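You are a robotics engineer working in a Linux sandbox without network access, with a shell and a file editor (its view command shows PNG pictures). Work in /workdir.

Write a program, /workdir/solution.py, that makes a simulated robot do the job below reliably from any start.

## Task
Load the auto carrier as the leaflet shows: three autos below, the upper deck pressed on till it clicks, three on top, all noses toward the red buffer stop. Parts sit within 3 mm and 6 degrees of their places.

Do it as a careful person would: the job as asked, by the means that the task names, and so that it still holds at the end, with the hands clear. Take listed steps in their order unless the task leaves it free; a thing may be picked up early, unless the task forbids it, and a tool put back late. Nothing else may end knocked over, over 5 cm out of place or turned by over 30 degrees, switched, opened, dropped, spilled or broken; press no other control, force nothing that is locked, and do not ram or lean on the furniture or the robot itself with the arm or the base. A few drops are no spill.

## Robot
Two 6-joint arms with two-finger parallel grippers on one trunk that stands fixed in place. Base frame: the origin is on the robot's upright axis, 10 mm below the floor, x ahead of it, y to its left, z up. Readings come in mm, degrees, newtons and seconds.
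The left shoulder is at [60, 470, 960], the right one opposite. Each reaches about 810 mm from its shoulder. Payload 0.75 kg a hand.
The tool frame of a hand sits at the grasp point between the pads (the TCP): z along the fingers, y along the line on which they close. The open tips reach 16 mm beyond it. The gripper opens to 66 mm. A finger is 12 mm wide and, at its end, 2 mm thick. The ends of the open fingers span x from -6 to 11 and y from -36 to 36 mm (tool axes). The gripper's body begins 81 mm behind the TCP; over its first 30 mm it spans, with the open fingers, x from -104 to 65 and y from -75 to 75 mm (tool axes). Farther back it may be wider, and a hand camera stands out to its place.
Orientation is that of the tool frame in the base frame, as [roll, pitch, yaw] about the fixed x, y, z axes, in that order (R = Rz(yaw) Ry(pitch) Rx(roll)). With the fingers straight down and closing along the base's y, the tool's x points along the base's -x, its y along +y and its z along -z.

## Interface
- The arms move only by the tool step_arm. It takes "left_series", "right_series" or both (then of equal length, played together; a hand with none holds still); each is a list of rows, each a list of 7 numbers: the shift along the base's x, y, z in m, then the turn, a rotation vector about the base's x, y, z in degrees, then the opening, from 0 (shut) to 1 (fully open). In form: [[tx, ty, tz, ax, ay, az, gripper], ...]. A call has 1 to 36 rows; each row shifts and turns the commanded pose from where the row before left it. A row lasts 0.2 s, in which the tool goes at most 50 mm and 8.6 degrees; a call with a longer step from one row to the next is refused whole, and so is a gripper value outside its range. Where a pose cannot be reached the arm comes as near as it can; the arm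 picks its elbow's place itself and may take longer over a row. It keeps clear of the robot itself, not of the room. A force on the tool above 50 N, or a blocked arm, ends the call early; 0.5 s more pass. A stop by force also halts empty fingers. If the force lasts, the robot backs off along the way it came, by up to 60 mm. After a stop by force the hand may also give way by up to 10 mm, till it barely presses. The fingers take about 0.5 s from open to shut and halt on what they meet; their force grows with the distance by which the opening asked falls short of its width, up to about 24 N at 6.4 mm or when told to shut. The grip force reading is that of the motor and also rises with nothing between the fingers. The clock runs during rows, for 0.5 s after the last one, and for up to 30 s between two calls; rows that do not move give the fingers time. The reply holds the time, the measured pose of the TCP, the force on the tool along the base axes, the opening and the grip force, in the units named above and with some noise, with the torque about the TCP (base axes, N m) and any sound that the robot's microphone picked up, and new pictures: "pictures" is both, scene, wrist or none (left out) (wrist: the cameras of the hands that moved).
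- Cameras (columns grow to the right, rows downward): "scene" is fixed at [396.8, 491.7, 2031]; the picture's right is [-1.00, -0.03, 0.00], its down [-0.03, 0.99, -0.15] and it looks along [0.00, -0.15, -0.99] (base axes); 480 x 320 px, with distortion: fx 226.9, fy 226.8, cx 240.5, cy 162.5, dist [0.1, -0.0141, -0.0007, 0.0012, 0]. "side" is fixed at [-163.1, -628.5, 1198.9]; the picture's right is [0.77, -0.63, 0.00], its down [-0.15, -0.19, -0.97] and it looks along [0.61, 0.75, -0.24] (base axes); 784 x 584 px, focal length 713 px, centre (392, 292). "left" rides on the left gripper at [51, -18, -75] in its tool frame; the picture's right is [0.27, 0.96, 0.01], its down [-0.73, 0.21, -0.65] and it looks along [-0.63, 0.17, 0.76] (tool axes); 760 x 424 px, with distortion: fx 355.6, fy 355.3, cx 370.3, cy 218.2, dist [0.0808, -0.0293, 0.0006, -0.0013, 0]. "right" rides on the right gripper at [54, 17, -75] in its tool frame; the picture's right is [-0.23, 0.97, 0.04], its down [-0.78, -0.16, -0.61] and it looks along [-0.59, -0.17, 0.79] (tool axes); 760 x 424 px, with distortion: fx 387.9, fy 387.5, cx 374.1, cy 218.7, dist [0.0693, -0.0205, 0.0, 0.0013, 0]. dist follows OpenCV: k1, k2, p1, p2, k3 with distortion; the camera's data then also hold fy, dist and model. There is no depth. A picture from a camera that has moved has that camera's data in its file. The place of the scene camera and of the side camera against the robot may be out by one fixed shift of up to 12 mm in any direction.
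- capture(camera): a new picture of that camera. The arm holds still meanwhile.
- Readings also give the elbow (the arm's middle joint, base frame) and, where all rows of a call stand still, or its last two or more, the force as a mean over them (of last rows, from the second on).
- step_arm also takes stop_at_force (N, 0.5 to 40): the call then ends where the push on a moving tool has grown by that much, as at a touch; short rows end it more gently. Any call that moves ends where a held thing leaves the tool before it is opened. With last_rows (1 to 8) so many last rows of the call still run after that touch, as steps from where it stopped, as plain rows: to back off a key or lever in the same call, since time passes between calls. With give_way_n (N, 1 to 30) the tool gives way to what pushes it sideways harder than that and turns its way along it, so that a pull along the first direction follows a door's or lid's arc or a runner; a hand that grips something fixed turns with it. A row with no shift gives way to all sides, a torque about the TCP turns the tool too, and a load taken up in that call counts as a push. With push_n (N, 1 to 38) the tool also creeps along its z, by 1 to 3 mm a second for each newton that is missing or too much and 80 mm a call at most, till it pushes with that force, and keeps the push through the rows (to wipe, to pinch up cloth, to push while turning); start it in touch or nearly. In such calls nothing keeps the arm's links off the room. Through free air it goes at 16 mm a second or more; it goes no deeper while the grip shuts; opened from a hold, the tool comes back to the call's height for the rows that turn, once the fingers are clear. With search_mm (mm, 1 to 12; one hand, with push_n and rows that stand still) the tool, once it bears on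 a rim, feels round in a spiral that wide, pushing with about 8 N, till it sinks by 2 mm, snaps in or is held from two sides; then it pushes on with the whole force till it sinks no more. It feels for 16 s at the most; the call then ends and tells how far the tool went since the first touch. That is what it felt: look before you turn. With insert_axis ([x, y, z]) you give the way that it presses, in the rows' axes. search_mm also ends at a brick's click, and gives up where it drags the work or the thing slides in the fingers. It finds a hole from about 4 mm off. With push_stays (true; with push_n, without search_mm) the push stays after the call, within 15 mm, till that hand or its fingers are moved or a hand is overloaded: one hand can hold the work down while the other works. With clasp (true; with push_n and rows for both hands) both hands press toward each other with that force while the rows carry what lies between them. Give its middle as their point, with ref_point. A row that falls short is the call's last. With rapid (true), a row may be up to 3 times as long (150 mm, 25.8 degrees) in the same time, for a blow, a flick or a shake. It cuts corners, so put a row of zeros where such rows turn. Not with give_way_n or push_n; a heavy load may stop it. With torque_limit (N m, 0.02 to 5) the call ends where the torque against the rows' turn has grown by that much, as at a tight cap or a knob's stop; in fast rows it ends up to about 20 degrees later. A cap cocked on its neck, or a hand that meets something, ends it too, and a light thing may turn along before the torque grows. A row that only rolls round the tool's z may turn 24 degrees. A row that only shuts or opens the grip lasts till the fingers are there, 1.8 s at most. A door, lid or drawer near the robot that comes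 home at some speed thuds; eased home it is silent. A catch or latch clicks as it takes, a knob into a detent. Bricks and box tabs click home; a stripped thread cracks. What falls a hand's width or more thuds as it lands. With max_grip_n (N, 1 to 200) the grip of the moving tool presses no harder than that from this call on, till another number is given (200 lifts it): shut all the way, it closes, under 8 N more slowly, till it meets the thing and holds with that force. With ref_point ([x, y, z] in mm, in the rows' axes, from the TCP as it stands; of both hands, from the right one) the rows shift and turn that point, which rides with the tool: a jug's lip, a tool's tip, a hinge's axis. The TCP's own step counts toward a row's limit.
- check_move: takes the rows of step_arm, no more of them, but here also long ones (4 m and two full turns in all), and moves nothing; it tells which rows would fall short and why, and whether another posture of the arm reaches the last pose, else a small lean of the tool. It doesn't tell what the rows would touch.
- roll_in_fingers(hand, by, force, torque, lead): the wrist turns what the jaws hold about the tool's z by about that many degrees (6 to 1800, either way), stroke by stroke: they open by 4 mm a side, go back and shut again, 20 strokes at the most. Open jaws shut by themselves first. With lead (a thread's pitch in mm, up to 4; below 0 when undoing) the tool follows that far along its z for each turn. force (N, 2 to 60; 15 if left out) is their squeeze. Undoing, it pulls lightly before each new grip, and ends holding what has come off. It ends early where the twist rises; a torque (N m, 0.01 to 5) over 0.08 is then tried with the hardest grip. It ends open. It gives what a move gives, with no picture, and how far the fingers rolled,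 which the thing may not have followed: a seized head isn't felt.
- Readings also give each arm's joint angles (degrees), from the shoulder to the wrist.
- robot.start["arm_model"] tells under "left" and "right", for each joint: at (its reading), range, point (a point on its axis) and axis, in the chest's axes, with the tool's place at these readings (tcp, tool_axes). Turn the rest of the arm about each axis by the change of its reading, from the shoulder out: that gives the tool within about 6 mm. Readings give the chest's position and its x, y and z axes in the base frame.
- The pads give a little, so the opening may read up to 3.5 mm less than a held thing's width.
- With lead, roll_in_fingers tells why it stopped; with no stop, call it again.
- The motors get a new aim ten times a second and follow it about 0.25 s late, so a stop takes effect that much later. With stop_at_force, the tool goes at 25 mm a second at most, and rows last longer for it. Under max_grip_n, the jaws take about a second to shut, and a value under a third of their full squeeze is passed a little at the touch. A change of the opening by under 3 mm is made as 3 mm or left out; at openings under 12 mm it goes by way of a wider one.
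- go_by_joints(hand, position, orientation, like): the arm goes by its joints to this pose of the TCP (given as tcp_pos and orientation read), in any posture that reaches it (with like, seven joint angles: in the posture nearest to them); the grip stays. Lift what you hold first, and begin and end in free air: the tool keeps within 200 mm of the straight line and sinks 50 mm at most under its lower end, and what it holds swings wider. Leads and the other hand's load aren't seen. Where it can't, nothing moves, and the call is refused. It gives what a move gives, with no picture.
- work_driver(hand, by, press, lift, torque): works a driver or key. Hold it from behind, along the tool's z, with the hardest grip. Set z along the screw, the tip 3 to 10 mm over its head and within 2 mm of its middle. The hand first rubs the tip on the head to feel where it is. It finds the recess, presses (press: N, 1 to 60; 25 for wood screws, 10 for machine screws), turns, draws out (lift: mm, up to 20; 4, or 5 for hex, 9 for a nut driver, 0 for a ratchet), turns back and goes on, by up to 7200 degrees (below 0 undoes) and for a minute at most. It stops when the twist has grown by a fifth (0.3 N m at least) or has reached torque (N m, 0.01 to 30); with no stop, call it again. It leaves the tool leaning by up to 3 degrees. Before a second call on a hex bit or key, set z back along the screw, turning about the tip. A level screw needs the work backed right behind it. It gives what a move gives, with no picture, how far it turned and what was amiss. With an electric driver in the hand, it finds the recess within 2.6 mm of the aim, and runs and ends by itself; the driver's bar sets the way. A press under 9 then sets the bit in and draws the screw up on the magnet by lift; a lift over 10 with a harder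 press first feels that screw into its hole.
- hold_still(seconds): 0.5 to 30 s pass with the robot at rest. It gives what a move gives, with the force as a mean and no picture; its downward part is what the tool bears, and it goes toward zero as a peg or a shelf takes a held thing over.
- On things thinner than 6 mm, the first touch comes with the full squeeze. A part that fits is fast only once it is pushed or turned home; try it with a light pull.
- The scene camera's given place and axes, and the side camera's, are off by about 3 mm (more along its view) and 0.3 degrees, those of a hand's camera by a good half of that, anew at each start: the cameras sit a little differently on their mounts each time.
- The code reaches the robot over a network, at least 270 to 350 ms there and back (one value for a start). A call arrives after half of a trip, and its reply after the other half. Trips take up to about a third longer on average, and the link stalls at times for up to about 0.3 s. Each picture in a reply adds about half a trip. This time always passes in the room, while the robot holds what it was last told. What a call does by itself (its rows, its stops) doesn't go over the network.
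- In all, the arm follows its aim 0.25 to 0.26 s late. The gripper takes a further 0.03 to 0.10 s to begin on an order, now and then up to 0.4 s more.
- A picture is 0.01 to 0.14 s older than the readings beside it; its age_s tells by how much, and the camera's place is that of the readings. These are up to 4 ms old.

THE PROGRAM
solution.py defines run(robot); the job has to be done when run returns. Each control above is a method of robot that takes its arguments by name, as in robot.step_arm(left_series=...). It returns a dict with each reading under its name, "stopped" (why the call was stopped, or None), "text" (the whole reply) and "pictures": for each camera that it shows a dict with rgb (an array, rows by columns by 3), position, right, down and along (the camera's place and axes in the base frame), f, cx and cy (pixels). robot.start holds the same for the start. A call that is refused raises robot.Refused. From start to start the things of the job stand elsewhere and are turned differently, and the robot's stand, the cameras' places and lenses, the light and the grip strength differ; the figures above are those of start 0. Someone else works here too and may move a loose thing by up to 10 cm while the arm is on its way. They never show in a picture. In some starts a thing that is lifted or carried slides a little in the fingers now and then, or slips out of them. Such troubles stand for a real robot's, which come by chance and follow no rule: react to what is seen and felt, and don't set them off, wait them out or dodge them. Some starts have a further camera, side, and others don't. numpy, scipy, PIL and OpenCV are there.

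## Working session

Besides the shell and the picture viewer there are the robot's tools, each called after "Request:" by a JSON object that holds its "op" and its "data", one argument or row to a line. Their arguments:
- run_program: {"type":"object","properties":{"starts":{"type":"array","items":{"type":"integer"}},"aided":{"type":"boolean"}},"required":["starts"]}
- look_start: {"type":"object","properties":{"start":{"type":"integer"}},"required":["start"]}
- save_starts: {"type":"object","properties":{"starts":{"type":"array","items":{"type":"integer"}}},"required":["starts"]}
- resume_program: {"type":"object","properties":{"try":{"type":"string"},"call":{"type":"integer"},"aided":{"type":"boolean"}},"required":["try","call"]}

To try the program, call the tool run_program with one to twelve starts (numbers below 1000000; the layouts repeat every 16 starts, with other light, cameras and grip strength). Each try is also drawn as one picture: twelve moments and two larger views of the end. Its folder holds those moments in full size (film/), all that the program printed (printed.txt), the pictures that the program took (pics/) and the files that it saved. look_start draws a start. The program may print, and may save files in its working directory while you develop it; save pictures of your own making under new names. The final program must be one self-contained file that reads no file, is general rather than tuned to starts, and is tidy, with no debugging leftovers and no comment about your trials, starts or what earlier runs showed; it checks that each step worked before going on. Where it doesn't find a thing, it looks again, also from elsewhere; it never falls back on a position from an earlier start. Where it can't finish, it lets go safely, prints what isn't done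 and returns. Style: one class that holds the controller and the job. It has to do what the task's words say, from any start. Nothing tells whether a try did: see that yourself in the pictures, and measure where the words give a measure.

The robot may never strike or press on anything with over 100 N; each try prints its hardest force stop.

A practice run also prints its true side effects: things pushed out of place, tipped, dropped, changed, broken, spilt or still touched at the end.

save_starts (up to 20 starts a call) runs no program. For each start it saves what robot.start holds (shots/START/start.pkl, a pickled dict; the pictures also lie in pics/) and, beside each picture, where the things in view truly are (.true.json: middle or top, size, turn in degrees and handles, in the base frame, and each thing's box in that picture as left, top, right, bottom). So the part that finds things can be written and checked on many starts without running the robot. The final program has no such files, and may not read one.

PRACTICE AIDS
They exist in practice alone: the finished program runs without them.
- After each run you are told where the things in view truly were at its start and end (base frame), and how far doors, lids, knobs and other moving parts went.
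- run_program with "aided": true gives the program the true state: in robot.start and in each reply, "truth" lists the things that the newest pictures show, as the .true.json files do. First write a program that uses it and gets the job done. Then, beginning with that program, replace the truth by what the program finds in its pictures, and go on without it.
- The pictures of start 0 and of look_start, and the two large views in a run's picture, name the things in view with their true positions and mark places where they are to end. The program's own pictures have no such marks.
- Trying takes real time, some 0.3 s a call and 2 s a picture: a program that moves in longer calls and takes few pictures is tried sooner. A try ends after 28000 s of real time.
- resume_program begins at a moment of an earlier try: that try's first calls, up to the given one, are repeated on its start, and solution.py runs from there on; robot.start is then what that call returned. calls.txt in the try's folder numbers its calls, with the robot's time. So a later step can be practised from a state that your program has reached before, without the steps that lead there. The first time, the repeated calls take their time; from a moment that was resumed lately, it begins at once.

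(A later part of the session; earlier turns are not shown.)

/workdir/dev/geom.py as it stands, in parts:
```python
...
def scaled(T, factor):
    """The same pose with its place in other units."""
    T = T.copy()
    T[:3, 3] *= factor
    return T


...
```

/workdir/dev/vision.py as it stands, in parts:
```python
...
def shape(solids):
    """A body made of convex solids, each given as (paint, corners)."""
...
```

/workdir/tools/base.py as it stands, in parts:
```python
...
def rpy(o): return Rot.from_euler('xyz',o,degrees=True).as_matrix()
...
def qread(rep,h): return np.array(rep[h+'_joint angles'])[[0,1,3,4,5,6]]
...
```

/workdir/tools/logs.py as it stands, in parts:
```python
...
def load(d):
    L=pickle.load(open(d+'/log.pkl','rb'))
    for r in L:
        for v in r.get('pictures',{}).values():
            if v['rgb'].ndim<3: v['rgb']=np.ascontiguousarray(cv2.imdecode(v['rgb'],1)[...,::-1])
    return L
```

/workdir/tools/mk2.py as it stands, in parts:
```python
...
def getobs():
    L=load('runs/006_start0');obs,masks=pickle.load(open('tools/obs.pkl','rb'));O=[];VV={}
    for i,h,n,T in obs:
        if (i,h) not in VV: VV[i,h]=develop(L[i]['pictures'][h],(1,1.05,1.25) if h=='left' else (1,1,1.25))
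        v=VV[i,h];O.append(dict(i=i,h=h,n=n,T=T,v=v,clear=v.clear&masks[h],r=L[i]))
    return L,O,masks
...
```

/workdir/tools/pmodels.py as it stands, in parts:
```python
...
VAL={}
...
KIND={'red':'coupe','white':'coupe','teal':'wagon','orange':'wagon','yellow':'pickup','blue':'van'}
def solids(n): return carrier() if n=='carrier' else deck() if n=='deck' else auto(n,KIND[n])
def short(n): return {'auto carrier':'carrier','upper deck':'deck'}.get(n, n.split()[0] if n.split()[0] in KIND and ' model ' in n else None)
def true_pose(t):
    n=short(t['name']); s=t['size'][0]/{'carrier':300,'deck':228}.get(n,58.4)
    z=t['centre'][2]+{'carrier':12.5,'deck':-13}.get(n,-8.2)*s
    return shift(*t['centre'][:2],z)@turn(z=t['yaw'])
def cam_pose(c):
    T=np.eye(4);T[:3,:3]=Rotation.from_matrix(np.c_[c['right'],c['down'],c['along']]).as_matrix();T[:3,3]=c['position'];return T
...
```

```bash
cd /workdir && cat tools/base.py tools/logs.py tools/mont.py
```

```text
import numpy as np, pickle
from scipy.spatial.transform import Rotation as Rot
def rpy(o): return Rot.from_euler('xyz',o,degrees=True).as_matrix()
DOWN=np.diag([-1.,1,-1])
def rz(a): return Rot.from_euler('z',a,degrees=True).as_matrix()
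def ry(a): return Rot.from_euler('y',a,degrees=True).as_matrix()
def rx(a): return Rot.from_euler('x',a,degrees=True).as_matrix()
class B:
    verbose=False
    def __init__(s,robot):
        s.r=robot; s.last=robot.start; s.log=[]
        s.cmd={h:[np.array(s.last[h+'_tcp_pos']),rpy(s.last[h+'_orientation'])] for h in('left','right')}
        s.g={h:min(1,s.last[h+'_gripper_width']/66) for h in('left','right')}
        s.truth={}
        s.note(robot.start,'start')
    def note(s,rep,tag):
        for t in (rep.get('truth') or []) if not isinstance(rep.get('truth'),dict) else rep['truth']['things']: s.truth[t['name']]=t
        s.log.append(dict(rep,tag=tag,cmd={h:[c[0].copy(),c[1].copy()] for h,c in s.cmd.items()}))
        if 'left_tcp_pos' in rep: s.last=rep
    def pos(s,h): return np.array(s.last[h+'_tcp_pos'])
    def rot(s,h): return rpy(s.last[h+'_orientation'])
    def move(s,h,p=None,R=None,g=None,step=35,ang=7,still=1,tag='',**kw):
        p0,R0=s.cmd[h]
        p=p0 if p is None else np.array(p,float); R=R0 if R is None else R
        if g is not None: s.g[h]=g
        rv=Rot.from_matrix(R@R0.T).as_rotvec(degrees=True); d=p-p0
        n=max(1,int(np.ceil(max(np.linalg.norm(d)/step,np.linalg.norm(rv)/ang))))
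        rows=[[*(d/n/1000),*(rv/n),s.g[h]]]*n+[[0,0,0,0,0,0,s.g[h]]]*still
        rows=[[float(x) for x in r] for r in rows]
        s.cmd[h]=[p,R]
        while rows:
            k=dict(kw)
            if len(rows)>36: k.pop('pictures',None)
            rep=s.r.step_arm(**{h+'_series':rows[:36]},**k); rows=rows[36:]
            s.note(rep,tag)
        e=s.pos(h)-p; er=Rot.from_matrix(s.rot(h)@R.T).as_rotvec(degrees=True)
        if s.verbose: print(len(s.log)-1,tag,h,'t',rep['time_s'],'cmd',p.round(1),'err',e.round(1),er.round(1),'F',rep[h+'_ft_force'],'w',rep[h+'_gripper_width'],rep['stopped'])
        return rep
    def save(s):
        import cv2
        out=[dict(r,pictures={k:dict(v,rgb=cv2.imencode(".jpg",v["rgb"][...,::-1],[cv2.IMWRITE_JPEG_QUALITY,97,cv2.IMWRITE_JPEG_SAMPLING_FACTOR,cv2.IMWRITE_JPEG_SAMPLING_FACTOR_444])[1]) for k,v in r["pictures"].items()}) for r in s.log]
        pickle.dump(out,open("log.pkl","wb"))
class Kin:
    def __init__(s,m,chest):
        k=[0,1,3,4,5,6]
        s.at=np.array(m['at'])[k]; s.rng=np.array(m['range'])[k]
        s.pt=np.array(m['point'])[k]+chest; s.ax=np.array(m['axis'])[k]; s.ax/=np.linalg.norm(s.ax,axis=1)[:,None]
        s.p0=np.array(m['tcp'])+chest; s.R0=Rot.from_matrix(np.array(m['tool_axes']).T).as_matrix()
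    def fk(s,q,jac=False):
        R=np.eye(3);t=np.zeros(3);A=[];P=[]
        Rs=Rot.from_rotvec(s.ax*np.radians(q-s.at)[:,None]).as_matrix()
        for i in range(6):
            A.append(R@s.ax[i]);P.append(R@s.pt[i]+t)
            t=t+R@(s.pt[i]-Rs[i]@s.pt[i]);R=R@Rs[i]
        p=R@s.p0+t;R=R@s.R0
        if jac:
            A=np.array(A);return p,R,np.vstack([np.radians(np.cross(A,p-np.array(P))).T,A.T])
        return p,R
    def ik(s,p,R,q):
        q=np.array(q,float)
        for _ in range(60):
            p1,R1,J=s.fk(q,True)
            e=np.r_[p-p1,Rot.from_matrix(R@R1.T).as_rotvec(degrees=True)]
            if np.abs(e).max()<1e-4: return q
            d=np.linalg.solve(J.T@J+1e-3*np.eye(6),J.T@e); q+=d*min(1,15/np.abs(d).max())
        return None
def qread(rep,h): return np.array(rep[h+'_joint angles'])[[0,1,3,4,5,6]]
class J(B):
    def __init__(s,robot):
        B.__init__(s,robot)
        s.K={h:Kin(robot.start['arm_model'][h],np.array([0,0,960.])) for h in('left','right')}
        s.q={h:s.K[h].ik(*s.cmd[h],qread(s.last,h)) for h in s.K}
        s.cam={}
        for h in s.K:
            c=robot.start['pictures'][h];R=s.rot(h)
            s.cam[h]=(R.T@(c['position']-s.pos(h)),R.T@np.c_[c['right'],c['down'],c['along']])
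    def solve(s,h,p,R):
        K=s.K[h]; w=p-200*R[:,2]-K.pt[1]
        if np.linalg.norm(w)>580: return None
        az=np.degrees(np.arctan2(w[1],w[0]))*K.ax[0,2]
        for r in (0,120,-120):
            q=K.ik(p,R,[az,25,75,0,80,r])
            if q is None: continue
            q=(q+180)%360-180
            if (q>K.rng[:,0]+4).all() and (q<K.rng[:,1]-4).all() and q[4]>12 and abs(q[3])<100: return q
    def jmove(s,h,q,g=None,tag='',still=2,**kw):
        if g is not None: s.g[h]=g
        K=s.K[h];q0=s.q[h]
        n=1
        while True:
            P=[K.fk(q0+(q-q0)*i/n) for i in range(n+1)]
            rows=[[*((b[0]-a[0])/1000),*Rot.from_matrix(b[1]@a[1].T).as_rotvec(degrees=True),s.g[h]] for a,b in zip(P,P[1:])]
            r=np.array(rows)
            if np.linalg.norm(r[:,:3],axis=1).max()<.04 and np.linalg.norm(r[:,3:6],axis=1).max()<8.3: break
            n+=1
        rows=r.tolist()+[[0,0,0,0,0,0,s.g[h]]]*still
        s.cmd[h]=list(P[-1]);s.q[h]=q
        while rows:
            k=dict(kw)
            if len(rows)>36: k.pop('pictures',None)
            rep=s.r.step_arm(**{h+'_series':rows[:36]},**k); rows=rows[36:]
            s.note(rep,tag)
            if rep['stopped']: print(tag,rep['stopped'])
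        e=np.linalg.norm(s.pos(h)-P[-1][0])
        if e>25: print('off',tag,e); s.q[h]=qread(rep,h)
        return rep
    def view(s,h,C,az,lean,d,up,zmin,tag,zsafe=960):
        R=rz(az)@ry(lean)@DOWN
        pc,Rc=s.cam[h]
        ray=np.array([0,0,16.])-pc; ray/=np.linalg.norm(ray); ray=ry(up)@ray
        p=np.array(C)-R@(pc+d*ray)
        while p[2]<zmin: p=p-R@ray*3
        q=s.solve(h,p,R); q2=s.solve(h,np.r_[p[:2],max(zsafe,p[2])],R)
        if q is None or q2 is None: return
        p0,R0=s.cmd[h]
        if p0[2]<zsafe-1: s.jmove(h,s.solve(h,np.r_[p0[:2],zsafe],R0),still=0)
        s.jmove(h,q2,still=0)
        s.jmove(h,q,pictures='wrist',tag=tag)
import pickle,cv2,numpy as np
def load(d):
    L=pickle.load(open(d+'/log.pkl','rb'))
    for r in L:
        for v in r.get('pictures',{}).values():
            if v['rgb'].ndim<3: v['rgb']=np.ascontiguousarray(cv2.imdecode(v['rgb'],1)[...,::-1])
    return L
import sys,cv2,numpy as np
def mont(files,cols,out,scale=1.0):
    ims=[cv2.imread(f) if isinstance(f,str) else f for f in files]
    ims=[cv2.resize(i,None,fx=scale,fy=scale,interpolation=cv2.INTER_AREA if scale<1 else cv2.INTER_CUBIC) for i in ims]
    h=max(i.shape[0] for i in ims);w=max(i.shape[1] for i in ims)
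    rows=(len(ims)+cols-1)//cols
    M=np.zeros((rows*h,cols*w,3),np.uint8)
    for k,i in enumerate(ims):
        M[k//cols*h:k//cols*h+i.shape[0],k%cols*w:k%cols*w+i.shape[1]]=i
    cv2.imwrite(out,M)
if __name__=='__main__':
    mont(sys.argv[4:],int(sys.argv[2]),sys.argv[1],float(sys.argv[3]))
```

```bash
cd /workdir && cat tools/mk1.py tools/mk2.py tools/ortho.py tools/summ.py; sed -n '/^def run/,$p' solution.py; python3 tools/summ.py | head -60
```

```text
import sys,time; sys.path[:0]=['tools','dev']
from logs import *; from mont import mont; from pmodels import *
np.set_printoptions(suppress=True,precision=2,linewidth=200)
L=load('runs/006_start0');s=322/300
T={short(t['name']):t for t in L[0]['truth']}
masks={}
for h in('left','right'):
    A=np.array([develop(r['pictures'][h]).rgb.max(2) for r in L if h in r['pictures']])
    m=(np.percentile(A,75,axis=0)<75).astype(np.uint8)
    m=cv2.morphologyEx(m,cv2.MORPH_CLOSE,np.ones((15,15)));m=cv2.morphologyEx(m,cv2.MORPH_OPEN,np.ones((5,5)))
    masks[h]=1-cv2.dilate(m,np.ones((9,9)))
obs=[];ims={}
SH={n:shape(solids(n)) for n in ['carrier','deck',*KIND]}
for i,r in enumerate(L):
  for h in('left','right'):
    if h not in r['pictures'] or r['tag'] in('leaflet',): continue
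    c=r['pictures'][h];v=develop(c,(1,1.05,1.25) if h=='left' else (1,1,1.25));clear=v.clear&masks[h]
    for n in SH:
        if (n=='carrier')!=(h=='left') and n not in ('white','orange'): continue
        G=scaled(inv(cam_pose(c))@true_pose(T[n]),1/s)
        if norm(G[:3,3])>(330 if n in('carrier','deck') else 200) or len(visible_edges(v,SH[n],G,clear).spots)<100: continue
        best=None;rng=np.random.default_rng(0)
        for k in range(12):
            S=turn(*rng.normal(0,1.5,3))@G
            f=fit(v,SH[n],S,[15,15,8,6,6,6],clear,(20,10,5,3))
            if best is None or f.count>best.count: best=f
        if best.share>.5 and best.count>50:
            obs.append((i,h,n,best.pose)); ims.setdefault(n,[]).append(draw(v,best))
        print(i,h,n,'%.2f %d'%(best.share,best.count),twist(inv(G)@best.pose))
pickle.dump((obs,masks),open('tools/obs.pkl','wb'))
import sys,time,json,os; sys.path[:0]=['tools','dev']
from logs import *; from mont import mont; from pmodels import *
import pmodels
np.set_printoptions(suppress=True,precision=2,linewidth=200)
def interp(sol):
    A=[];B=[];Tt=[];o=0
    for _,corners in sol:
        hull=ConvexHull(corners)
        for i,k in np.ndindex(hull.neighbors.shape):
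            j=hull.neighbors[i,k]
            if i<j and hull.equations[i,:3]@hull.equations[j,:3]<.999:
                ia,ib=np.delete(hull.simplices[i],k);l=norm(hull.points[ia]-hull.points[ib]);c=int(min(l/1.4,4*np.sqrt(l)))
                for n in range(c):A.append(o+ia);B.append(o+ib);Tt.append((n+.5)/c)
        o+=len(corners)
    return np.array(A),np.array(B),np.array(Tt)
verts=lambda sol:np.vstack([c for _,c in sol]).astype(float)
def bundle(O,solids,iters,reach,sig=1.0,init=None,doubt=[15,15,8,6,6,6]):
    names=sorted({o['n'] for o in O})
    for n in names: solids(n)
    keys=list(VAL); x0=np.array([(init or VAL).get(k,VAL[k]) for k in keys])
    for it in range(iters):
        D={};SH={}
        for n in names:
            sol=solids(n);SH[n]=shape(sol);A,B,t=interp(sol);V=verts(sol);d=[]
            for k in keys:
                VAL[k]+=1e-3;d.append((verts(solids(n))-V)/1e-3);VAL[k]-=1e-3
            d=np.array(d);D[n]=d[:,A]*(1-t)[:,None]+d[:,B]*t[:,None]
        H=np.eye(len(keys))/sig**2;g=(x0-np.array([VAL[k] for k in keys]))/sig**2;sh={}
        for o in O:
            f=fit(o['v'],SH[o['n']],o['T'],doubt,o['clear'],(6,reach));o['T']=f.pose;o['f']=f
            if not f.count: continue
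            e,m,aim,w,st,met=f.dbg
            Jp=np.einsum('kij,ij->ik',D[o['n']][:,e.index],m.jacobian[:,:3]);J=m.jacobian;r=aim-J@st
            Hi=np.linalg.inv(J.T@(J*w[:,None])+np.diag(1/np.square(doubt,dtype=float)));C=Jp.T@(J*w[:,None])
            H+=Jp.T@(Jp*w[:,None])-C@Hi@C.T;g+=Jp.T@(w*r)-C@Hi@(J.T@(w*r))
            sh.setdefault(o['n'],[]).append(f.share)
        dx=np.linalg.solve(H,g)
        for k,d in zip(keys,dx):VAL[k]+=d
        print(it,'%.2f'%np.abs(dx).max(),{k:round(float(np.mean(v)),2) for k,v in sh.items()})
def getobs():
    L=load('runs/006_start0');obs,masks=pickle.load(open('tools/obs.pkl','rb'));O=[];VV={}
    for i,h,n,T in obs:
        if (i,h) not in VV: VV[i,h]=develop(L[i]['pictures'][h],(1,1.05,1.25) if h=='left' else (1,1,1.25))
        v=VV[i,h];O.append(dict(i=i,h=h,n=n,T=T,v=v,clear=v.clear&masks[h],r=L[i]))
    return L,O,masks
if __name__=='__main__':
    L,O,masks=getobs()
    for n in ['carrier','deck',*KIND]: solids(n)
    init=dict(VAL)
    if os.path.exists('tools/val.json'): VAL.update(json.load(open('tools/val.json')))
    bundle(O,solids,4,9,init=init);bundle(O,solids,4,5,init=init)
    json.dump(VAL,open('tools/val.json','w'));print({k:round(float(v),1) for k,v in VAL.items()})
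    pickle.dump(([(o['i'],o['h'],o['n'],o['T']) for o in O],masks),open('tools/obs.pkl','wb'))
    mont([draw(o['v'],o['f'],1.25,False) for o in O if o['n'] =='carrier'][:8:2]+[draw(o['v'],o['f'],1.25,False) for o in O if o['n'] =='deck'][-6::4],2,'view/a.png')
    mont([draw(o['v'],o['f'],2)[:390,:390] for o in O if short(o['r']['tag'])==o['n'] and o['n'] in KIND][:20],5,'view/b.png')
import numpy as np,cv2
def proj(c,P):
    X=(P-c['position'])@np.c_[c['right'],c['down'],c['along']]
    x=X[...,0]/X[...,2];y=X[...,1]/X[...,2];r=x*x+y*y
    k1,k2,p1,p2,k3=c.get('dist',[0]*5);g=1+k1*r+k2*r*r+k3*r**3
    return np.stack([c['f']*(x*g+2*p1*x*y+p2*(r+2*x*x))+c['cx'],c.get('fy',c['f'])*(y*g+p1*(r+2*y*y)+2*p2*x*y)+c['cy']],-1).astype(np.float32)
def grid(im,xr,yr,k,st):
    for x in range(int(np.ceil(xr[0]/st))*st,int(xr[1]),st):
        u=int((x-xr[0])*k); cv2.putText(im,str(x),(u-8,12),0,.4,(255,255,255))
        for y in range(int(np.ceil(yr[0]/st))*st,int(yr[1]),st):
            v=int((yr[1]-y)*k); cv2.circle(im,(u,v),1,(0,255,0),-1); cv2.putText(im,str(y),(0,v+4),0,.4,(255,255,255))
    return im
def ortho(c,O,U,V,xr,yr,k,st=10,gain=1):
    X,Y=np.meshgrid(np.arange(xr[0],xr[1],1/k),np.arange(yr[1],yr[0],-1/k))
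    m=proj(c,O+X[...,None]*U+Y[...,None]*V)
    im=cv2.remap(np.ascontiguousarray(c['rgb'][...,::-1]),m,None,cv2.INTER_CUBIC)
    return grid(cv2.convertScaleAbs(im,alpha=gain),xr,yr,k,st)
import json,glob,pickle,sys
for s in range(16):
    th={}
    for f in glob.glob(f'shots/{s}/pics/*.true.json'):
        for t in json.load(open(f))['things']: th[t['name']]=t
    st=pickle.load(open(f'shots/{s}/start.pkl','rb'))
    print('==',s,st['left_tcp_pos'],st['right_tcp_pos'],list(st['pictures']), st['pictures']['scene']['position'], st['pictures'].get('side',{}).get('position'))
    for n,t in th.items():
        if 'sliding' in n: continue
        print('  ',n,t['centre'],t.get('size'),t.get('yaw'),t.get('tilt'),t.get('foot_top_z'),{k:v for k,v in t.items() if k not in('name','centre','size','yaw','tilt','foot_top_z','box')})
def run(robot):
    b=J(robot)
    try:
        c=b.truth['auto carrier']; C=np.array(c['centre'])+[0,0,12]; y=c['yaw']; u=rz(y)[:,0]
        b.jmove('right',b.solve('right',np.array([330,-300,1000.]),DOWN))
        for az in (y+180,y+90,y,y-90):
            for off in (120,0,-100):
                for lean,d in ((30,130),(-25,150)):
                    b.view('left',C+u*off,az,lean,d,8,900,'auto carrier')
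        for p,az,lean in (([300,400,1080],30,0),([280,450,1100],45,-15),([300,330,1020],60,-20),([260,430,1030],60,-25)):
            q=b.solve('left',np.array(p,float),rz(az)@ry(lean)@DOWN)
            print(p,q)
            if q is not None: b.jmove('left',q,pictures='wrist',tag='leaflet')
        b.jmove('left',b.solve('left',np.array([350,330,1050.]),DOWN))
        for n in ['red model coupe','teal model wagon','yellow model pickup','blue model van']:
            for k,az in enumerate((0,90,180,270,45,225)):
                for lean,d in ((30,125),(-25,140)) if k<4 else ((0,125),):
                    c=b.truth[n]; C=np.array(c['centre']); y=c['yaw']
                    b.view('right',C,y+az,lean,d,8,880,n,920)
        n='upper deck'
        for az in (0,90,180,270):
            for off in (95,0,-95):
                for lean,d in ((30,125),(-30,150)):
                    c=b.truth[n]; C=np.array(c['centre']); y=c['yaw']
                    b.view('right',C+rz(y)[:,0]*off,y+az,lean,d,5,885,n,940)
        print([r['tag'] for r in b.log if r['pictures']])
    finally: b.save()
== 0 [294.0, 198.3, 1113.1] [280.7, -64.5, 1053.0] ['scene', 'right', 'left', 'side'] [ 396.8  491.7 2031. ] [-163.1 -628.5 1198.9]
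   auto carrier [455.0, 221.0, 833.0] [322.0, 75.0, 42.0] -134.0 1 [810.0, 856.0] {}
   red model coupe [410.0, -77.0, 824.0] [63.0, 23.0, 18.0] -50.0 0 [815.0, 833.0] {}
   teal model wagon [473.0, -16.0, 824.0] [63.0, 23.0, 18.0] -115.0 0 [815.0, 833.0] {}
   yellow model pickup [403.0, -151.0, 824.0] [63.0, 23.0, 18.0] 82.0 0 [815.0, 833.0] {}
   blue model van [441.0, -182.0, 824.0] [63.0, 23.0, 18.0] 70.0 0 [815.0, 833.0] {}
   white model coupe [391.0, 33.0, 822.0] [63.0, 23.0, 18.0] -70.0 8 [809.0, 836.0] {}
   orange model wagon [478.0, 52.0, 822.0] [63.0, 23.0, 18.0] -50.0 9 [808.0, 836.0] {}
   upper deck [544.0, -156.0, 830.0] [245.0, 37.0, 28.0] -71.0 0 [815.0, 844.0] {}
   board of autos [468.0, -82.0, 813.0] [260.0, 188.0, 6.0] -81.0 0 [810.0, 815.0] {}
   model auto transporter [681.0, -150.0, 910.0] [216.0, 37.0, 53.0] -74.0 0 [884.0, 937.0] {}
   long model boxcar [619.0, 303.0, 838.0] [188.0, 32.0, 48.0] -79.0 0 [814.0, 862.0] {}
== 1 [352.3, 285.6, 1086.3] [283.6, -49.4, 1057.5] ['scene', 'right', 'left', 'side'] [ 501.5  435.4 1972.7] [-372.1 -702.9 1345.9]
   auto carrier [538.0, 337.0, 824.0] [282.0, 66.0, 37.0] -103.0 0 [805.0, 842.0] {}
   red model coupe [411.0, -3.0, 819.0] [55.0, 20.0, 15.0] -16.0 0 [811.0, 827.0] {}
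   orange model wagon [432.0, 76.0, 819.0] [55.0, 20.0, 15.0] 78.0 0 [811.0, 827.0] {}
   yellow model pickup [384.0, 60.0, 819.0] [55.0, 20.0, 15.0] 95.0 0 [811.0, 827.0] {}
   blue model van [379.0, -56.0, 819.0] [55.0, 20.0, 15.0] 66.0 0 [811.0, 827.0] {}
   white model coupe [411.0, -155.0, 819.0] [55.0, 20.0, 15.0] -172.0 0 [811.0, 827.0] {}
   teal model wagon [453.0, -122.0, 819.0] [55.0, 20.0, 15.0] -15.0 0 [811.0, 827.0] {}
   upper deck [500.0, 0.0, 823.0] [214.0, 32.0, 25.0] 93.0 0 [811.0, 836.0] {}
   board of autos [439.0, -27.0, 808.0] [279.0, 173.0, 6.0] -85.0 0 [805.0, 811.0] {}
   model auto transporter [608.0, -166.0, 898.0] [200.0, 34.0, 49.0] -104.0 0 [874.0, 923.0] {}
   long model boxcar [671.0, 282.0, 834.0] [189.0, 32.0, 48.0] -97.0 0 [810.0, 858.0] {}
   painting stand [608.0, -166.0, 862.0] [228.0, 83.0, 113.0] -104.0 0 [805.0, 919.0] {}
   plain end truck of the long model boxcar [664.0, 219.0, 815.0] None None None None {'moves': 'turns', 'axis': [0.0, 0.0, 1.0], 'pivot': [664.0, 219.0, 817.0], 'now': 0.0, 'shut_open': [-15.0, 15.0]}
   brake end truck of the long model boxcar [679.0, 346.0, 815.0] None None None None {'moves': 'turns', 'axis': [0.0, 0.0, 1.0], 'pivot': [679.0, 346.0, 817.0], 'now': -0.0, 'shut_open': [-15.0, 15.0]}
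   roofwalk model boxcar [706.0, 263.0, 834.0] [143.0, 32.0, 47.0] -97.0 0 [810.0, 857.0] {}
== 2 [329.8, 126.4, 1019.0] [314.4, -728.0, 1011.2] ['scene', 'right', 'left', 'side'] [ 596.5 -148.6 2140.3] [-905.3 1235.3 1775.9]
   auto carrier [468.0, 168.0, 822.0] [308.0, 72.0, 41.0] -94.0 0 [802.0, 842.0] {}
   red model coupe [519.0, -277.0, 816.0] [60.0, 22.0, 17.0] 179.0 0 [808.0, 824.0] {}
   orange model wagon [510.0, -186.0, 816.0] [60.0, 22.0, 17.0] 113.0 0 [808.0, 824.0] {}
   yellow model pickup [460.0, -230.0, 816.0] [60.0, 22.0, 17.0] 111.0 0 [808.0, 824.0] {}
   blue model van [439.0, -89.0, 816.0] [60.0, 22.0, 17.0] 43.0 0 [808.0, 824.0] {}
   white model coupe [501.0, -71.0, 816.0] [60.0, 22.0, 17.0] 129.0 0 [808.0, 824.0] {}
   teal model wagon [449.0, -159.0, 816.0] [60.0, 22.0, 17.0] 37.0 0 [808.0, 824.0] {}
   upper deck [572.0, -147.0, 821.0] [234.0, 35.0, 27.0] 100.0 0 [808.0, 834.0] {}
   long model boxcar [654.0, 193.0, 830.0] [188.0, 32.0, 48.0] -79.0 0 [806.0, 854.0] {}
   board of autos [511.0, -157.0, 805.0] [274.0, 190.0, 6.0] -80.0 0 [802.0, 808.0] {}
   plain end truck of the long model boxcar [667.0, 131.0, 811.0] None None None None {'moves': 'turns', 'axis': [0.0, 0.0, 1.0], 'pivot': [667.0, 131.0, 813.0], 'now': 0.0, 'shut_open': [-15.0, 15.0]}
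   brake end truck of the long model boxcar [642.0, 255.0, 811.0] None None None None {'moves': 'turns', 'axis': [0.0, 0.0, 1.0], 'pivot': [642.0, 255.0, 813.0], 'now': -0.0, 'shut_open': [-15.0, 15.0]}
   roofwalk model boxcar [693.0, 185.0, 831.0] [147.0, 33.0, 48.0] -79.0 0 [807.0, 855.0] {}
   heavily chipped model boxcar [730.0, 193.0, 829.0] [141.0, 31.0, 46.0] -79.0 0 [806.0, 852.0] {}
== 3 [373.0, 188.6, 1010.3] [283.8, -49.5, 1078.4] ['scene', 'right', 'left', 'side'] [ 477.5  568.2 1945. ] [-457.6  746.3 1383.9]
   auto carrier [518.0, 285.0, 813.0] [299.0, 70.0, 39.0] -75.0 0 [793.0, 833.0] {}
   red model coupe [480.0, 1.0, 807.0] [58.0, 22.0, 16.0] -75.0 0 [799.0, 815.0] {}
   teal model wagon [489.0, -139.0, 807.0] [58.0, 22.0, 16.0] -83.0 0 [799.0, 815.0] {}
   yellow model pickup [566.0, -90.0, 807.0] [58.0, 22.0, 16.0] 6.0 0 [799.0, 815.0] {}
   blue model van [484.0, -66.0, 807.0] [58.0, 22.0, 16.0] -32.0 0 [799.0, 815.0] {}
   white model coupe [544.0, -194.0, 807.0] [58.0, 22.0, 16.0] -177.0 0 [799.0, 815.0] {}
   orange model wagon [529.0, -30.0, 807.0] [58.0, 22.0, 16.0] 98.0 0 [799.0, 815.0] {}
   upper deck [625.0, -61.0, 812.0] [228.0, 34.0, 26.0] 99.0 0 [799.0, 825.0] {}
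   long model boxcar [672.0, 284.0, 823.0] [196.0, 33.0, 50.0] -75.0 0 [798.0, 848.0] {}
   plain end truck of the long model boxcar [689.0, 221.0, 803.0] None None None None {'moves': 'turns', 'axis': [0.0, 0.0, 1.0], 'pivot': [689.0, 221.0, 805.0], 'now': 0.0, 'shut_open': [-15.0, 15.0]}
   brake end truck of the long model boxcar [655.0, 348.0, 803.0] None None None None {'moves': 'turns', 'axis': [0.0, 0.0, 1.0], 'pivot': [655.0, 348.0, 805.0], 'now': 0.0, 'shut_open': [-15.0, 15.0]}
   roofwalk model boxcar [711.0, 279.0, 822.0] [149.0, 34.0, 49.0] -76.0 0 [798.0, 847.0] {}
   board of autos [558.0, -93.0, 796.0] [292.0, 184.0, 6.0] -86.0 0 [793.0, 799.0] {}
   heavily chipped model boxcar [748.0, 289.0, 822.0] [151.0, 33.0, 49.0] -76.0 0 [798.0, 847.0] {}
   paint-stained mixing cup [724.0, 388.0, 813.0] [49.0, 49.0, 33.0] -76.0 180 [796.0, 829.0] {}
== 4 [298.4, 191.0, 1135.4] [348.0, -46.5, 1007.2] ['scene', 'right', 'left', 'side'] [ 669.2  335.3 1888.7] [-282.8 -386.3 1341.1]Traceback (most recent call last):
  File "/workdir/tools/summ.py", line 7, in <module>
    print('==',s,st['left_tcp_pos'],st['right_tcp_pos'],list(st['pictures']), st['pictures']['scene']['position'], st['pictures'].get('side',{}).get('position'))
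    ~~~~~^^^^^^^^^^^^^^^^^^^^^^^^^^^^^^^^^^^^^^^^^^^^^^^^^^^^^^^^^^^^^^^^^^^^^^^^^^^^^^^^^^^^^^^^^^^^^^^^^^^^^^^^^^^^^^^^^^^^^^^^^^^^^^^^^^^^^^^^^^^^^^^^^^^^^^^^
BrokenPipeError: [Errno 32] Broken pipe
```

View /workdir/start0/pics/000_scene.png

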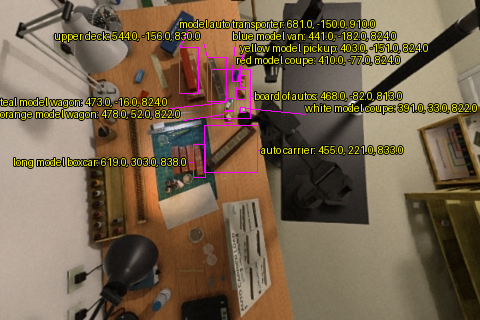

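View /workdir/view/a.png

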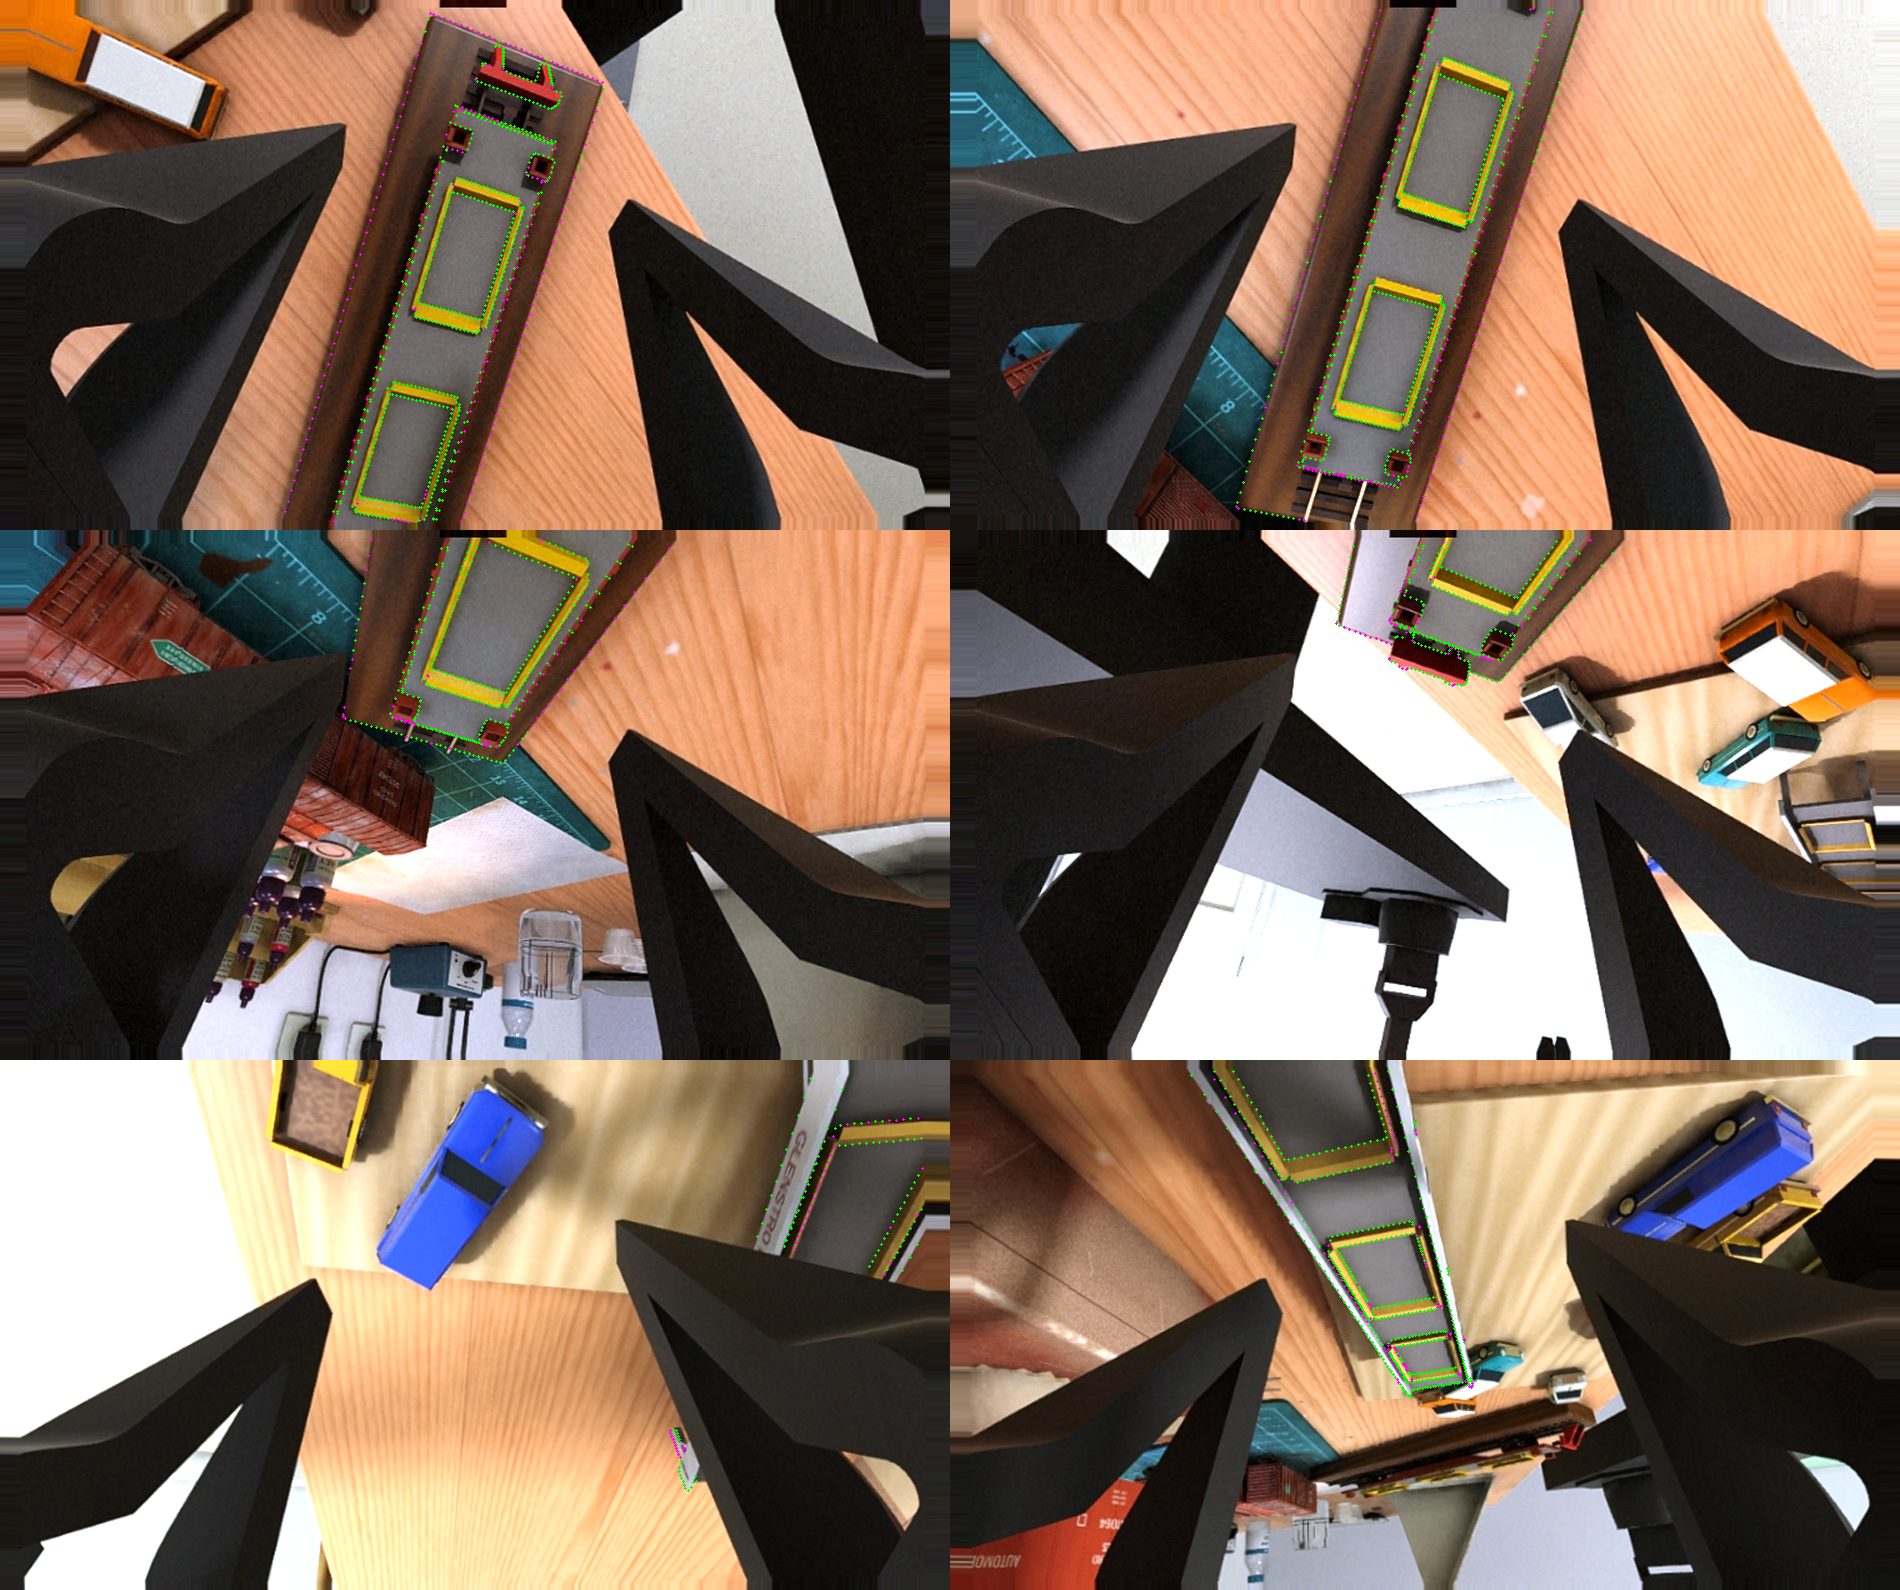

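```bash
cd /workdir && export OMP_NUM_THREADS=1 OPENBLAS_NUM_THREADS=1 && cat > tools/kin1.py <<'EOF'
import sys,time,json,os; sys.path[:0]=['tools','dev']
from mk2 import *
from base import Kin,qread,rpy
L,O,masks=getobs()
for n in ['carrier','deck',*KIND]: solids(n)
VAL.update(json.load(open('tools/val.json')));VAL['wrz']=16.4
SH={n:shape(solids(n)) for n in ['carrier','deck',*KIND]}
s=322/300
print(json.dumps(L[0]['arm_model']['left']))
D=[]
for o in O:
    f=fit(o['v'],SH[o['n']],o['T'],[15,15,8,6,6,6],o['clear'],(5,3))
    r=o['r'];h=o['h']
    Tt=np.eye(4);Tt[:3,:3]=rpy(r[h+'_orientation']);Tt[:3,3]=r[h+'_tcp_pos']
    tr={short(t['name']):t for t in r['truth']}
    if o['n'] not in tr: continue
    qprev=qread(L[o['i']-1],h)
    D.append(dict(i=o['i'],h=h,n=o['n'],T=f.pose,info=f.info,share=f.share,count=f.count,q=qread(r,h),qprev=qprev,tool=Tt,cam=cam_pose(r['pictures'][h]),true=true_pose(tr[o['n']])))
pickle.dump((D,L[0]['arm_model']),open('tools/kin.pkl','wb'))
for d in D:
    W=d['cam']@scaled(d['T'],s)
    sd=np.sqrt(np.diag(np.linalg.inv(d['info']+1e-4*np.eye(6))))
    if d['n'] in('carrier','deck'): print(d['i'],d['h'],d['n'],'%.2f %d'%(d['share'],d['count']),gap(d['true'],W),sd,d['q'].round(0))
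EOF
python3 tools/kin1.py
```

```text
{"at": [49.28, 1.51, 0.0, 78.05, 0.0, 101.61, 49.09], "range": [[-175.0, 175.0], [-104.0, 70.0], [0.0, 0.0], [2.0, 178.0], [-175.0, 175.0], [-105.0, 126.0], [-175.0, 175.0]], "point": [[60.0, 470.0, -48.1], [60.0, 470.0, 0.0], [60.0, 470.0, 0.0], [104.0, 418.9, 298.3], [232.3, 269.8, 334.6], [296.4, 195.3, 352.7], [295.0, 196.9, 248.0]], "axis": [[0.0, 0.0, -1.0], [0.758, 0.6523, 0.0], [0.0, 0.0, 0.0], [0.758, 0.6523, 0.0], [-0.6415, 0.7454, -0.1812], [0.7579, 0.6523, 0.0001], [0.0132, -0.0155, 0.9998]], "slides": [false, false, false, false, false, false, false], "tcp": [293.9, 198.4, 153.0], "tool_axes": [[-0.9999, 0.0025, 0.0125], [0.0027, 0.9999, 0.0154], [-0.0124, 0.0155, -0.9998]]}
3 left carrier 0.73 595 [ 2.91 -0.14 -1.02  3.08 -3.78 -3.78] [0.05 0.05 0.15 0.36 0.12 0.04] [32. 29. 83. 29. 76. 69.]
6 left carrier 0.80 523 [ 11.79 -13.28  13.25   2.18  -4.05  -4.81] [0.19 0.08 0.13 0.21 0.07 0.04] [ 61.  30.  80. -25.  78. 113.]
9 left carrier 0.78 567 [-2.23  4.82 -9.09  3.35 -3.25 -3.52] [0.06 0.05 0.18 0.24 0.13 0.04] [18. 36. 71. 26. 86. 60.]
12 left carrier 0.81 403 [ 6.06 -5.4   6.99  2.88 -3.63 -5.05] [0.19 0.05 0.19 0.28 0.09 0.06] [ 46.  26.  87. -27.  70. 103.]
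15 left carrier 0.81 316 [ 0.62  1.59  0.69  3.48 -3.25 -5.06] [0.13 0.16 0.29 0.23 0.11 0.1 ] [ 34.  28.  85. -28.  65.  91.]
27 left carrier 0.78 279 [ 11.95 -15.94  12.47   1.87  -3.85  -4.96] [0.05 0.23 0.67 0.57 0.28 0.12] [ 62.  30.  82. -27.  81. -64.]
30 left carrier 0.81 249 [ 3.23 -3.28 -0.93  3.24 -3.23 -4.23] [0.26 0.28 0.48 0.2  0.18 0.14] [  33.   26.   87.   25.   75. -110.]
33 left carrier 0.81 666 [ 6.05 -8.46  6.77  3.38 -2.85 -5.1 ] [0.05 0.05 0.16 0.18 0.09 0.04] [ 48.  25.  90. -31.  72. -75.]
36 left carrier 0.77 372 [-2.28  2.75 -7.91  4.21 -2.61 -3.71] [0.24 0.08 0.22 0.2  0.09 0.07] [  19.   33.   75.   22.   85. -120.]
39 left carrier 0.80 619 [ 0.34 -1.88  0.85  3.86 -2.44 -5.09] [0.05 0.04 0.11 0.17 0.12 0.04] [ 35.  26.  88. -32.  66. -85.]
42 left carrier 0.79 448 [ -5.2    5.44 -14.12   4.26  -2.2   -3.17] [0.21 0.1  0.13 0.16 0.07 0.06] [   9.   44.   56.   20.   96. -125.]
48 left carrier 0.82 679 [ -9.92   3.51 -11.14   4.94  -2.25  -4.52] [0.05 0.04 0.09 0.17 0.06 0.03] [ 13.  14. 108.  25.  35. 132.]
64 right deck 0.80 110 [-7.38 -3.82 -7.98  1.19  2.06 -1.7 ] [0.27 0.86 1.16 0.49 0.62 0.32] [ 61.  48.  53. -26.  92. -67.]
73 right deck 0.69 404 [-4.03 -2.61 -5.29  1.57  1.18 -1.92] [0.25 0.27 0.18 0.23 0.14 0.18] [49. 39. 65.  0. 75. 54.]
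79 right deck 0.66 77 [-0.31 -2.39 -3.12  4.1  -8.06 -2.48] [0.77 0.92 3.05 2.02 1.86 0.22] [ 43.  34.  78.  14.  42. 150.]
82 right deck 0.87 229 [-4.43 -1.86 -3.33  1.44  1.57 -2.22] [0.1  0.48 0.4  0.18 0.31 0.36] [ 44.  35.  76.  14.  47. -28.]
85 right deck 0.71 121 [ 0.88 -5.12 -0.6   1.47  0.83 -2.71] [0.62 1.59 0.69 0.34 0.26 0.57] [ 32.  15. 110.  30.  44. -70.]
100 right deck 0.61 243 [-3.2  -7.07 -5.97  1.55  1.01 -2.32] [0.62 1.12 0.46 0.32 0.18 0.38] [ 56.  19. 103. -29.  50.  81.]
103 right deck 0.75 93 [-4.57 -3.56 -2.13  1.11  0.98 -2.71] [0.67 1.39 1.46 0.47 0.6  0.55] [ 43.  27.  85.   1.  70. -84.]
106 right deck 0.77 142 [-3.37 -3.5  -1.88  1.93  1.07 -2.01] [0.8  0.97 1.02 0.42 0.38 0.34] [43. 28. 84. -1. 68. 96.]
109 right deck 0.73 268 [ 2.18 -3.94  0.81  1.54  0.64 -2.98] [0.19 0.53 0.24 0.23 0.13 0.25] [ 28.  14. 110.  28.  41. -61.]
112 right deck 0.73 153 [-6.68 -8.01 -1.98 -0.19  1.47 -3.49] [0.49 1.15 1.19 0.37 0.57 0.47] [ 51.  21. 100. -34.  56. -89.]
121 right deck 0.64 134 [-0.85  0.28  2.71  2.45  2.41 -1.48] [0.38 0.46 0.64 0.41 0.71 0.34] [ 26.  49.  52.  22. 100.  47.]
124 right deck 0.69 300 [-2.37 -5.1  -4.36  1.66  0.72 -2.29] [0.1  0.33 0.16 0.22 0.12 0.21] [ 50.  22.  97. -29.  55.  86.]
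127 right deck 0.76 162 [-2.82 -1.86 -0.62  0.9   1.15 -2.74] [0.38 0.55 0.52 0.29 0.46 0.41] [ 37.  28.  83.   1.  71. -78.]
130 right deck 0.64 107 [-2.78 -2.    0.21  1.98  1.62 -1.94] [0.48 0.7  0.67 0.5  0.37 0.24] [ 37.  30.  81.  -1.  70. 102.]
133 right deck 0.82 421 [ 3.37 -1.46  2.97  1.93  0.52 -2.69] [0.05 0.1  0.06 0.14 0.08 0.12] [ 26.  19. 103.  -6.  28.  11.]
136 right deck 0.78 497 [-0.49 -2.08 -1.35  1.88  0.9  -2.42] [0.05 0.08 0.05 0.13 0.04 0.06] [ 39.  23.  97. -17.  32.  31.]
139 right deck 0.77 492 [-4.11 -2.81 -5.28  1.87  1.34 -1.9 ] [0.09 0.14 0.08 0.15 0.08 0.12] [ 50.  30.  85. -22.  41.  44.]
142 right deck 0.80 375 [ 1.89  3.01  4.67  1.84  0.84 -2.01] [0.25 0.15 0.16 0.31 0.07 0.05] [ 18.  47.  54.  30.  82. -97.]
145 right deck 0.83 278 [-1.1   2.18  1.52  1.75  1.23 -1.96] [0.23 0.16 0.27 0.28 0.12 0.08] [ 27.  49.  51.  31.  79. -87.]
```

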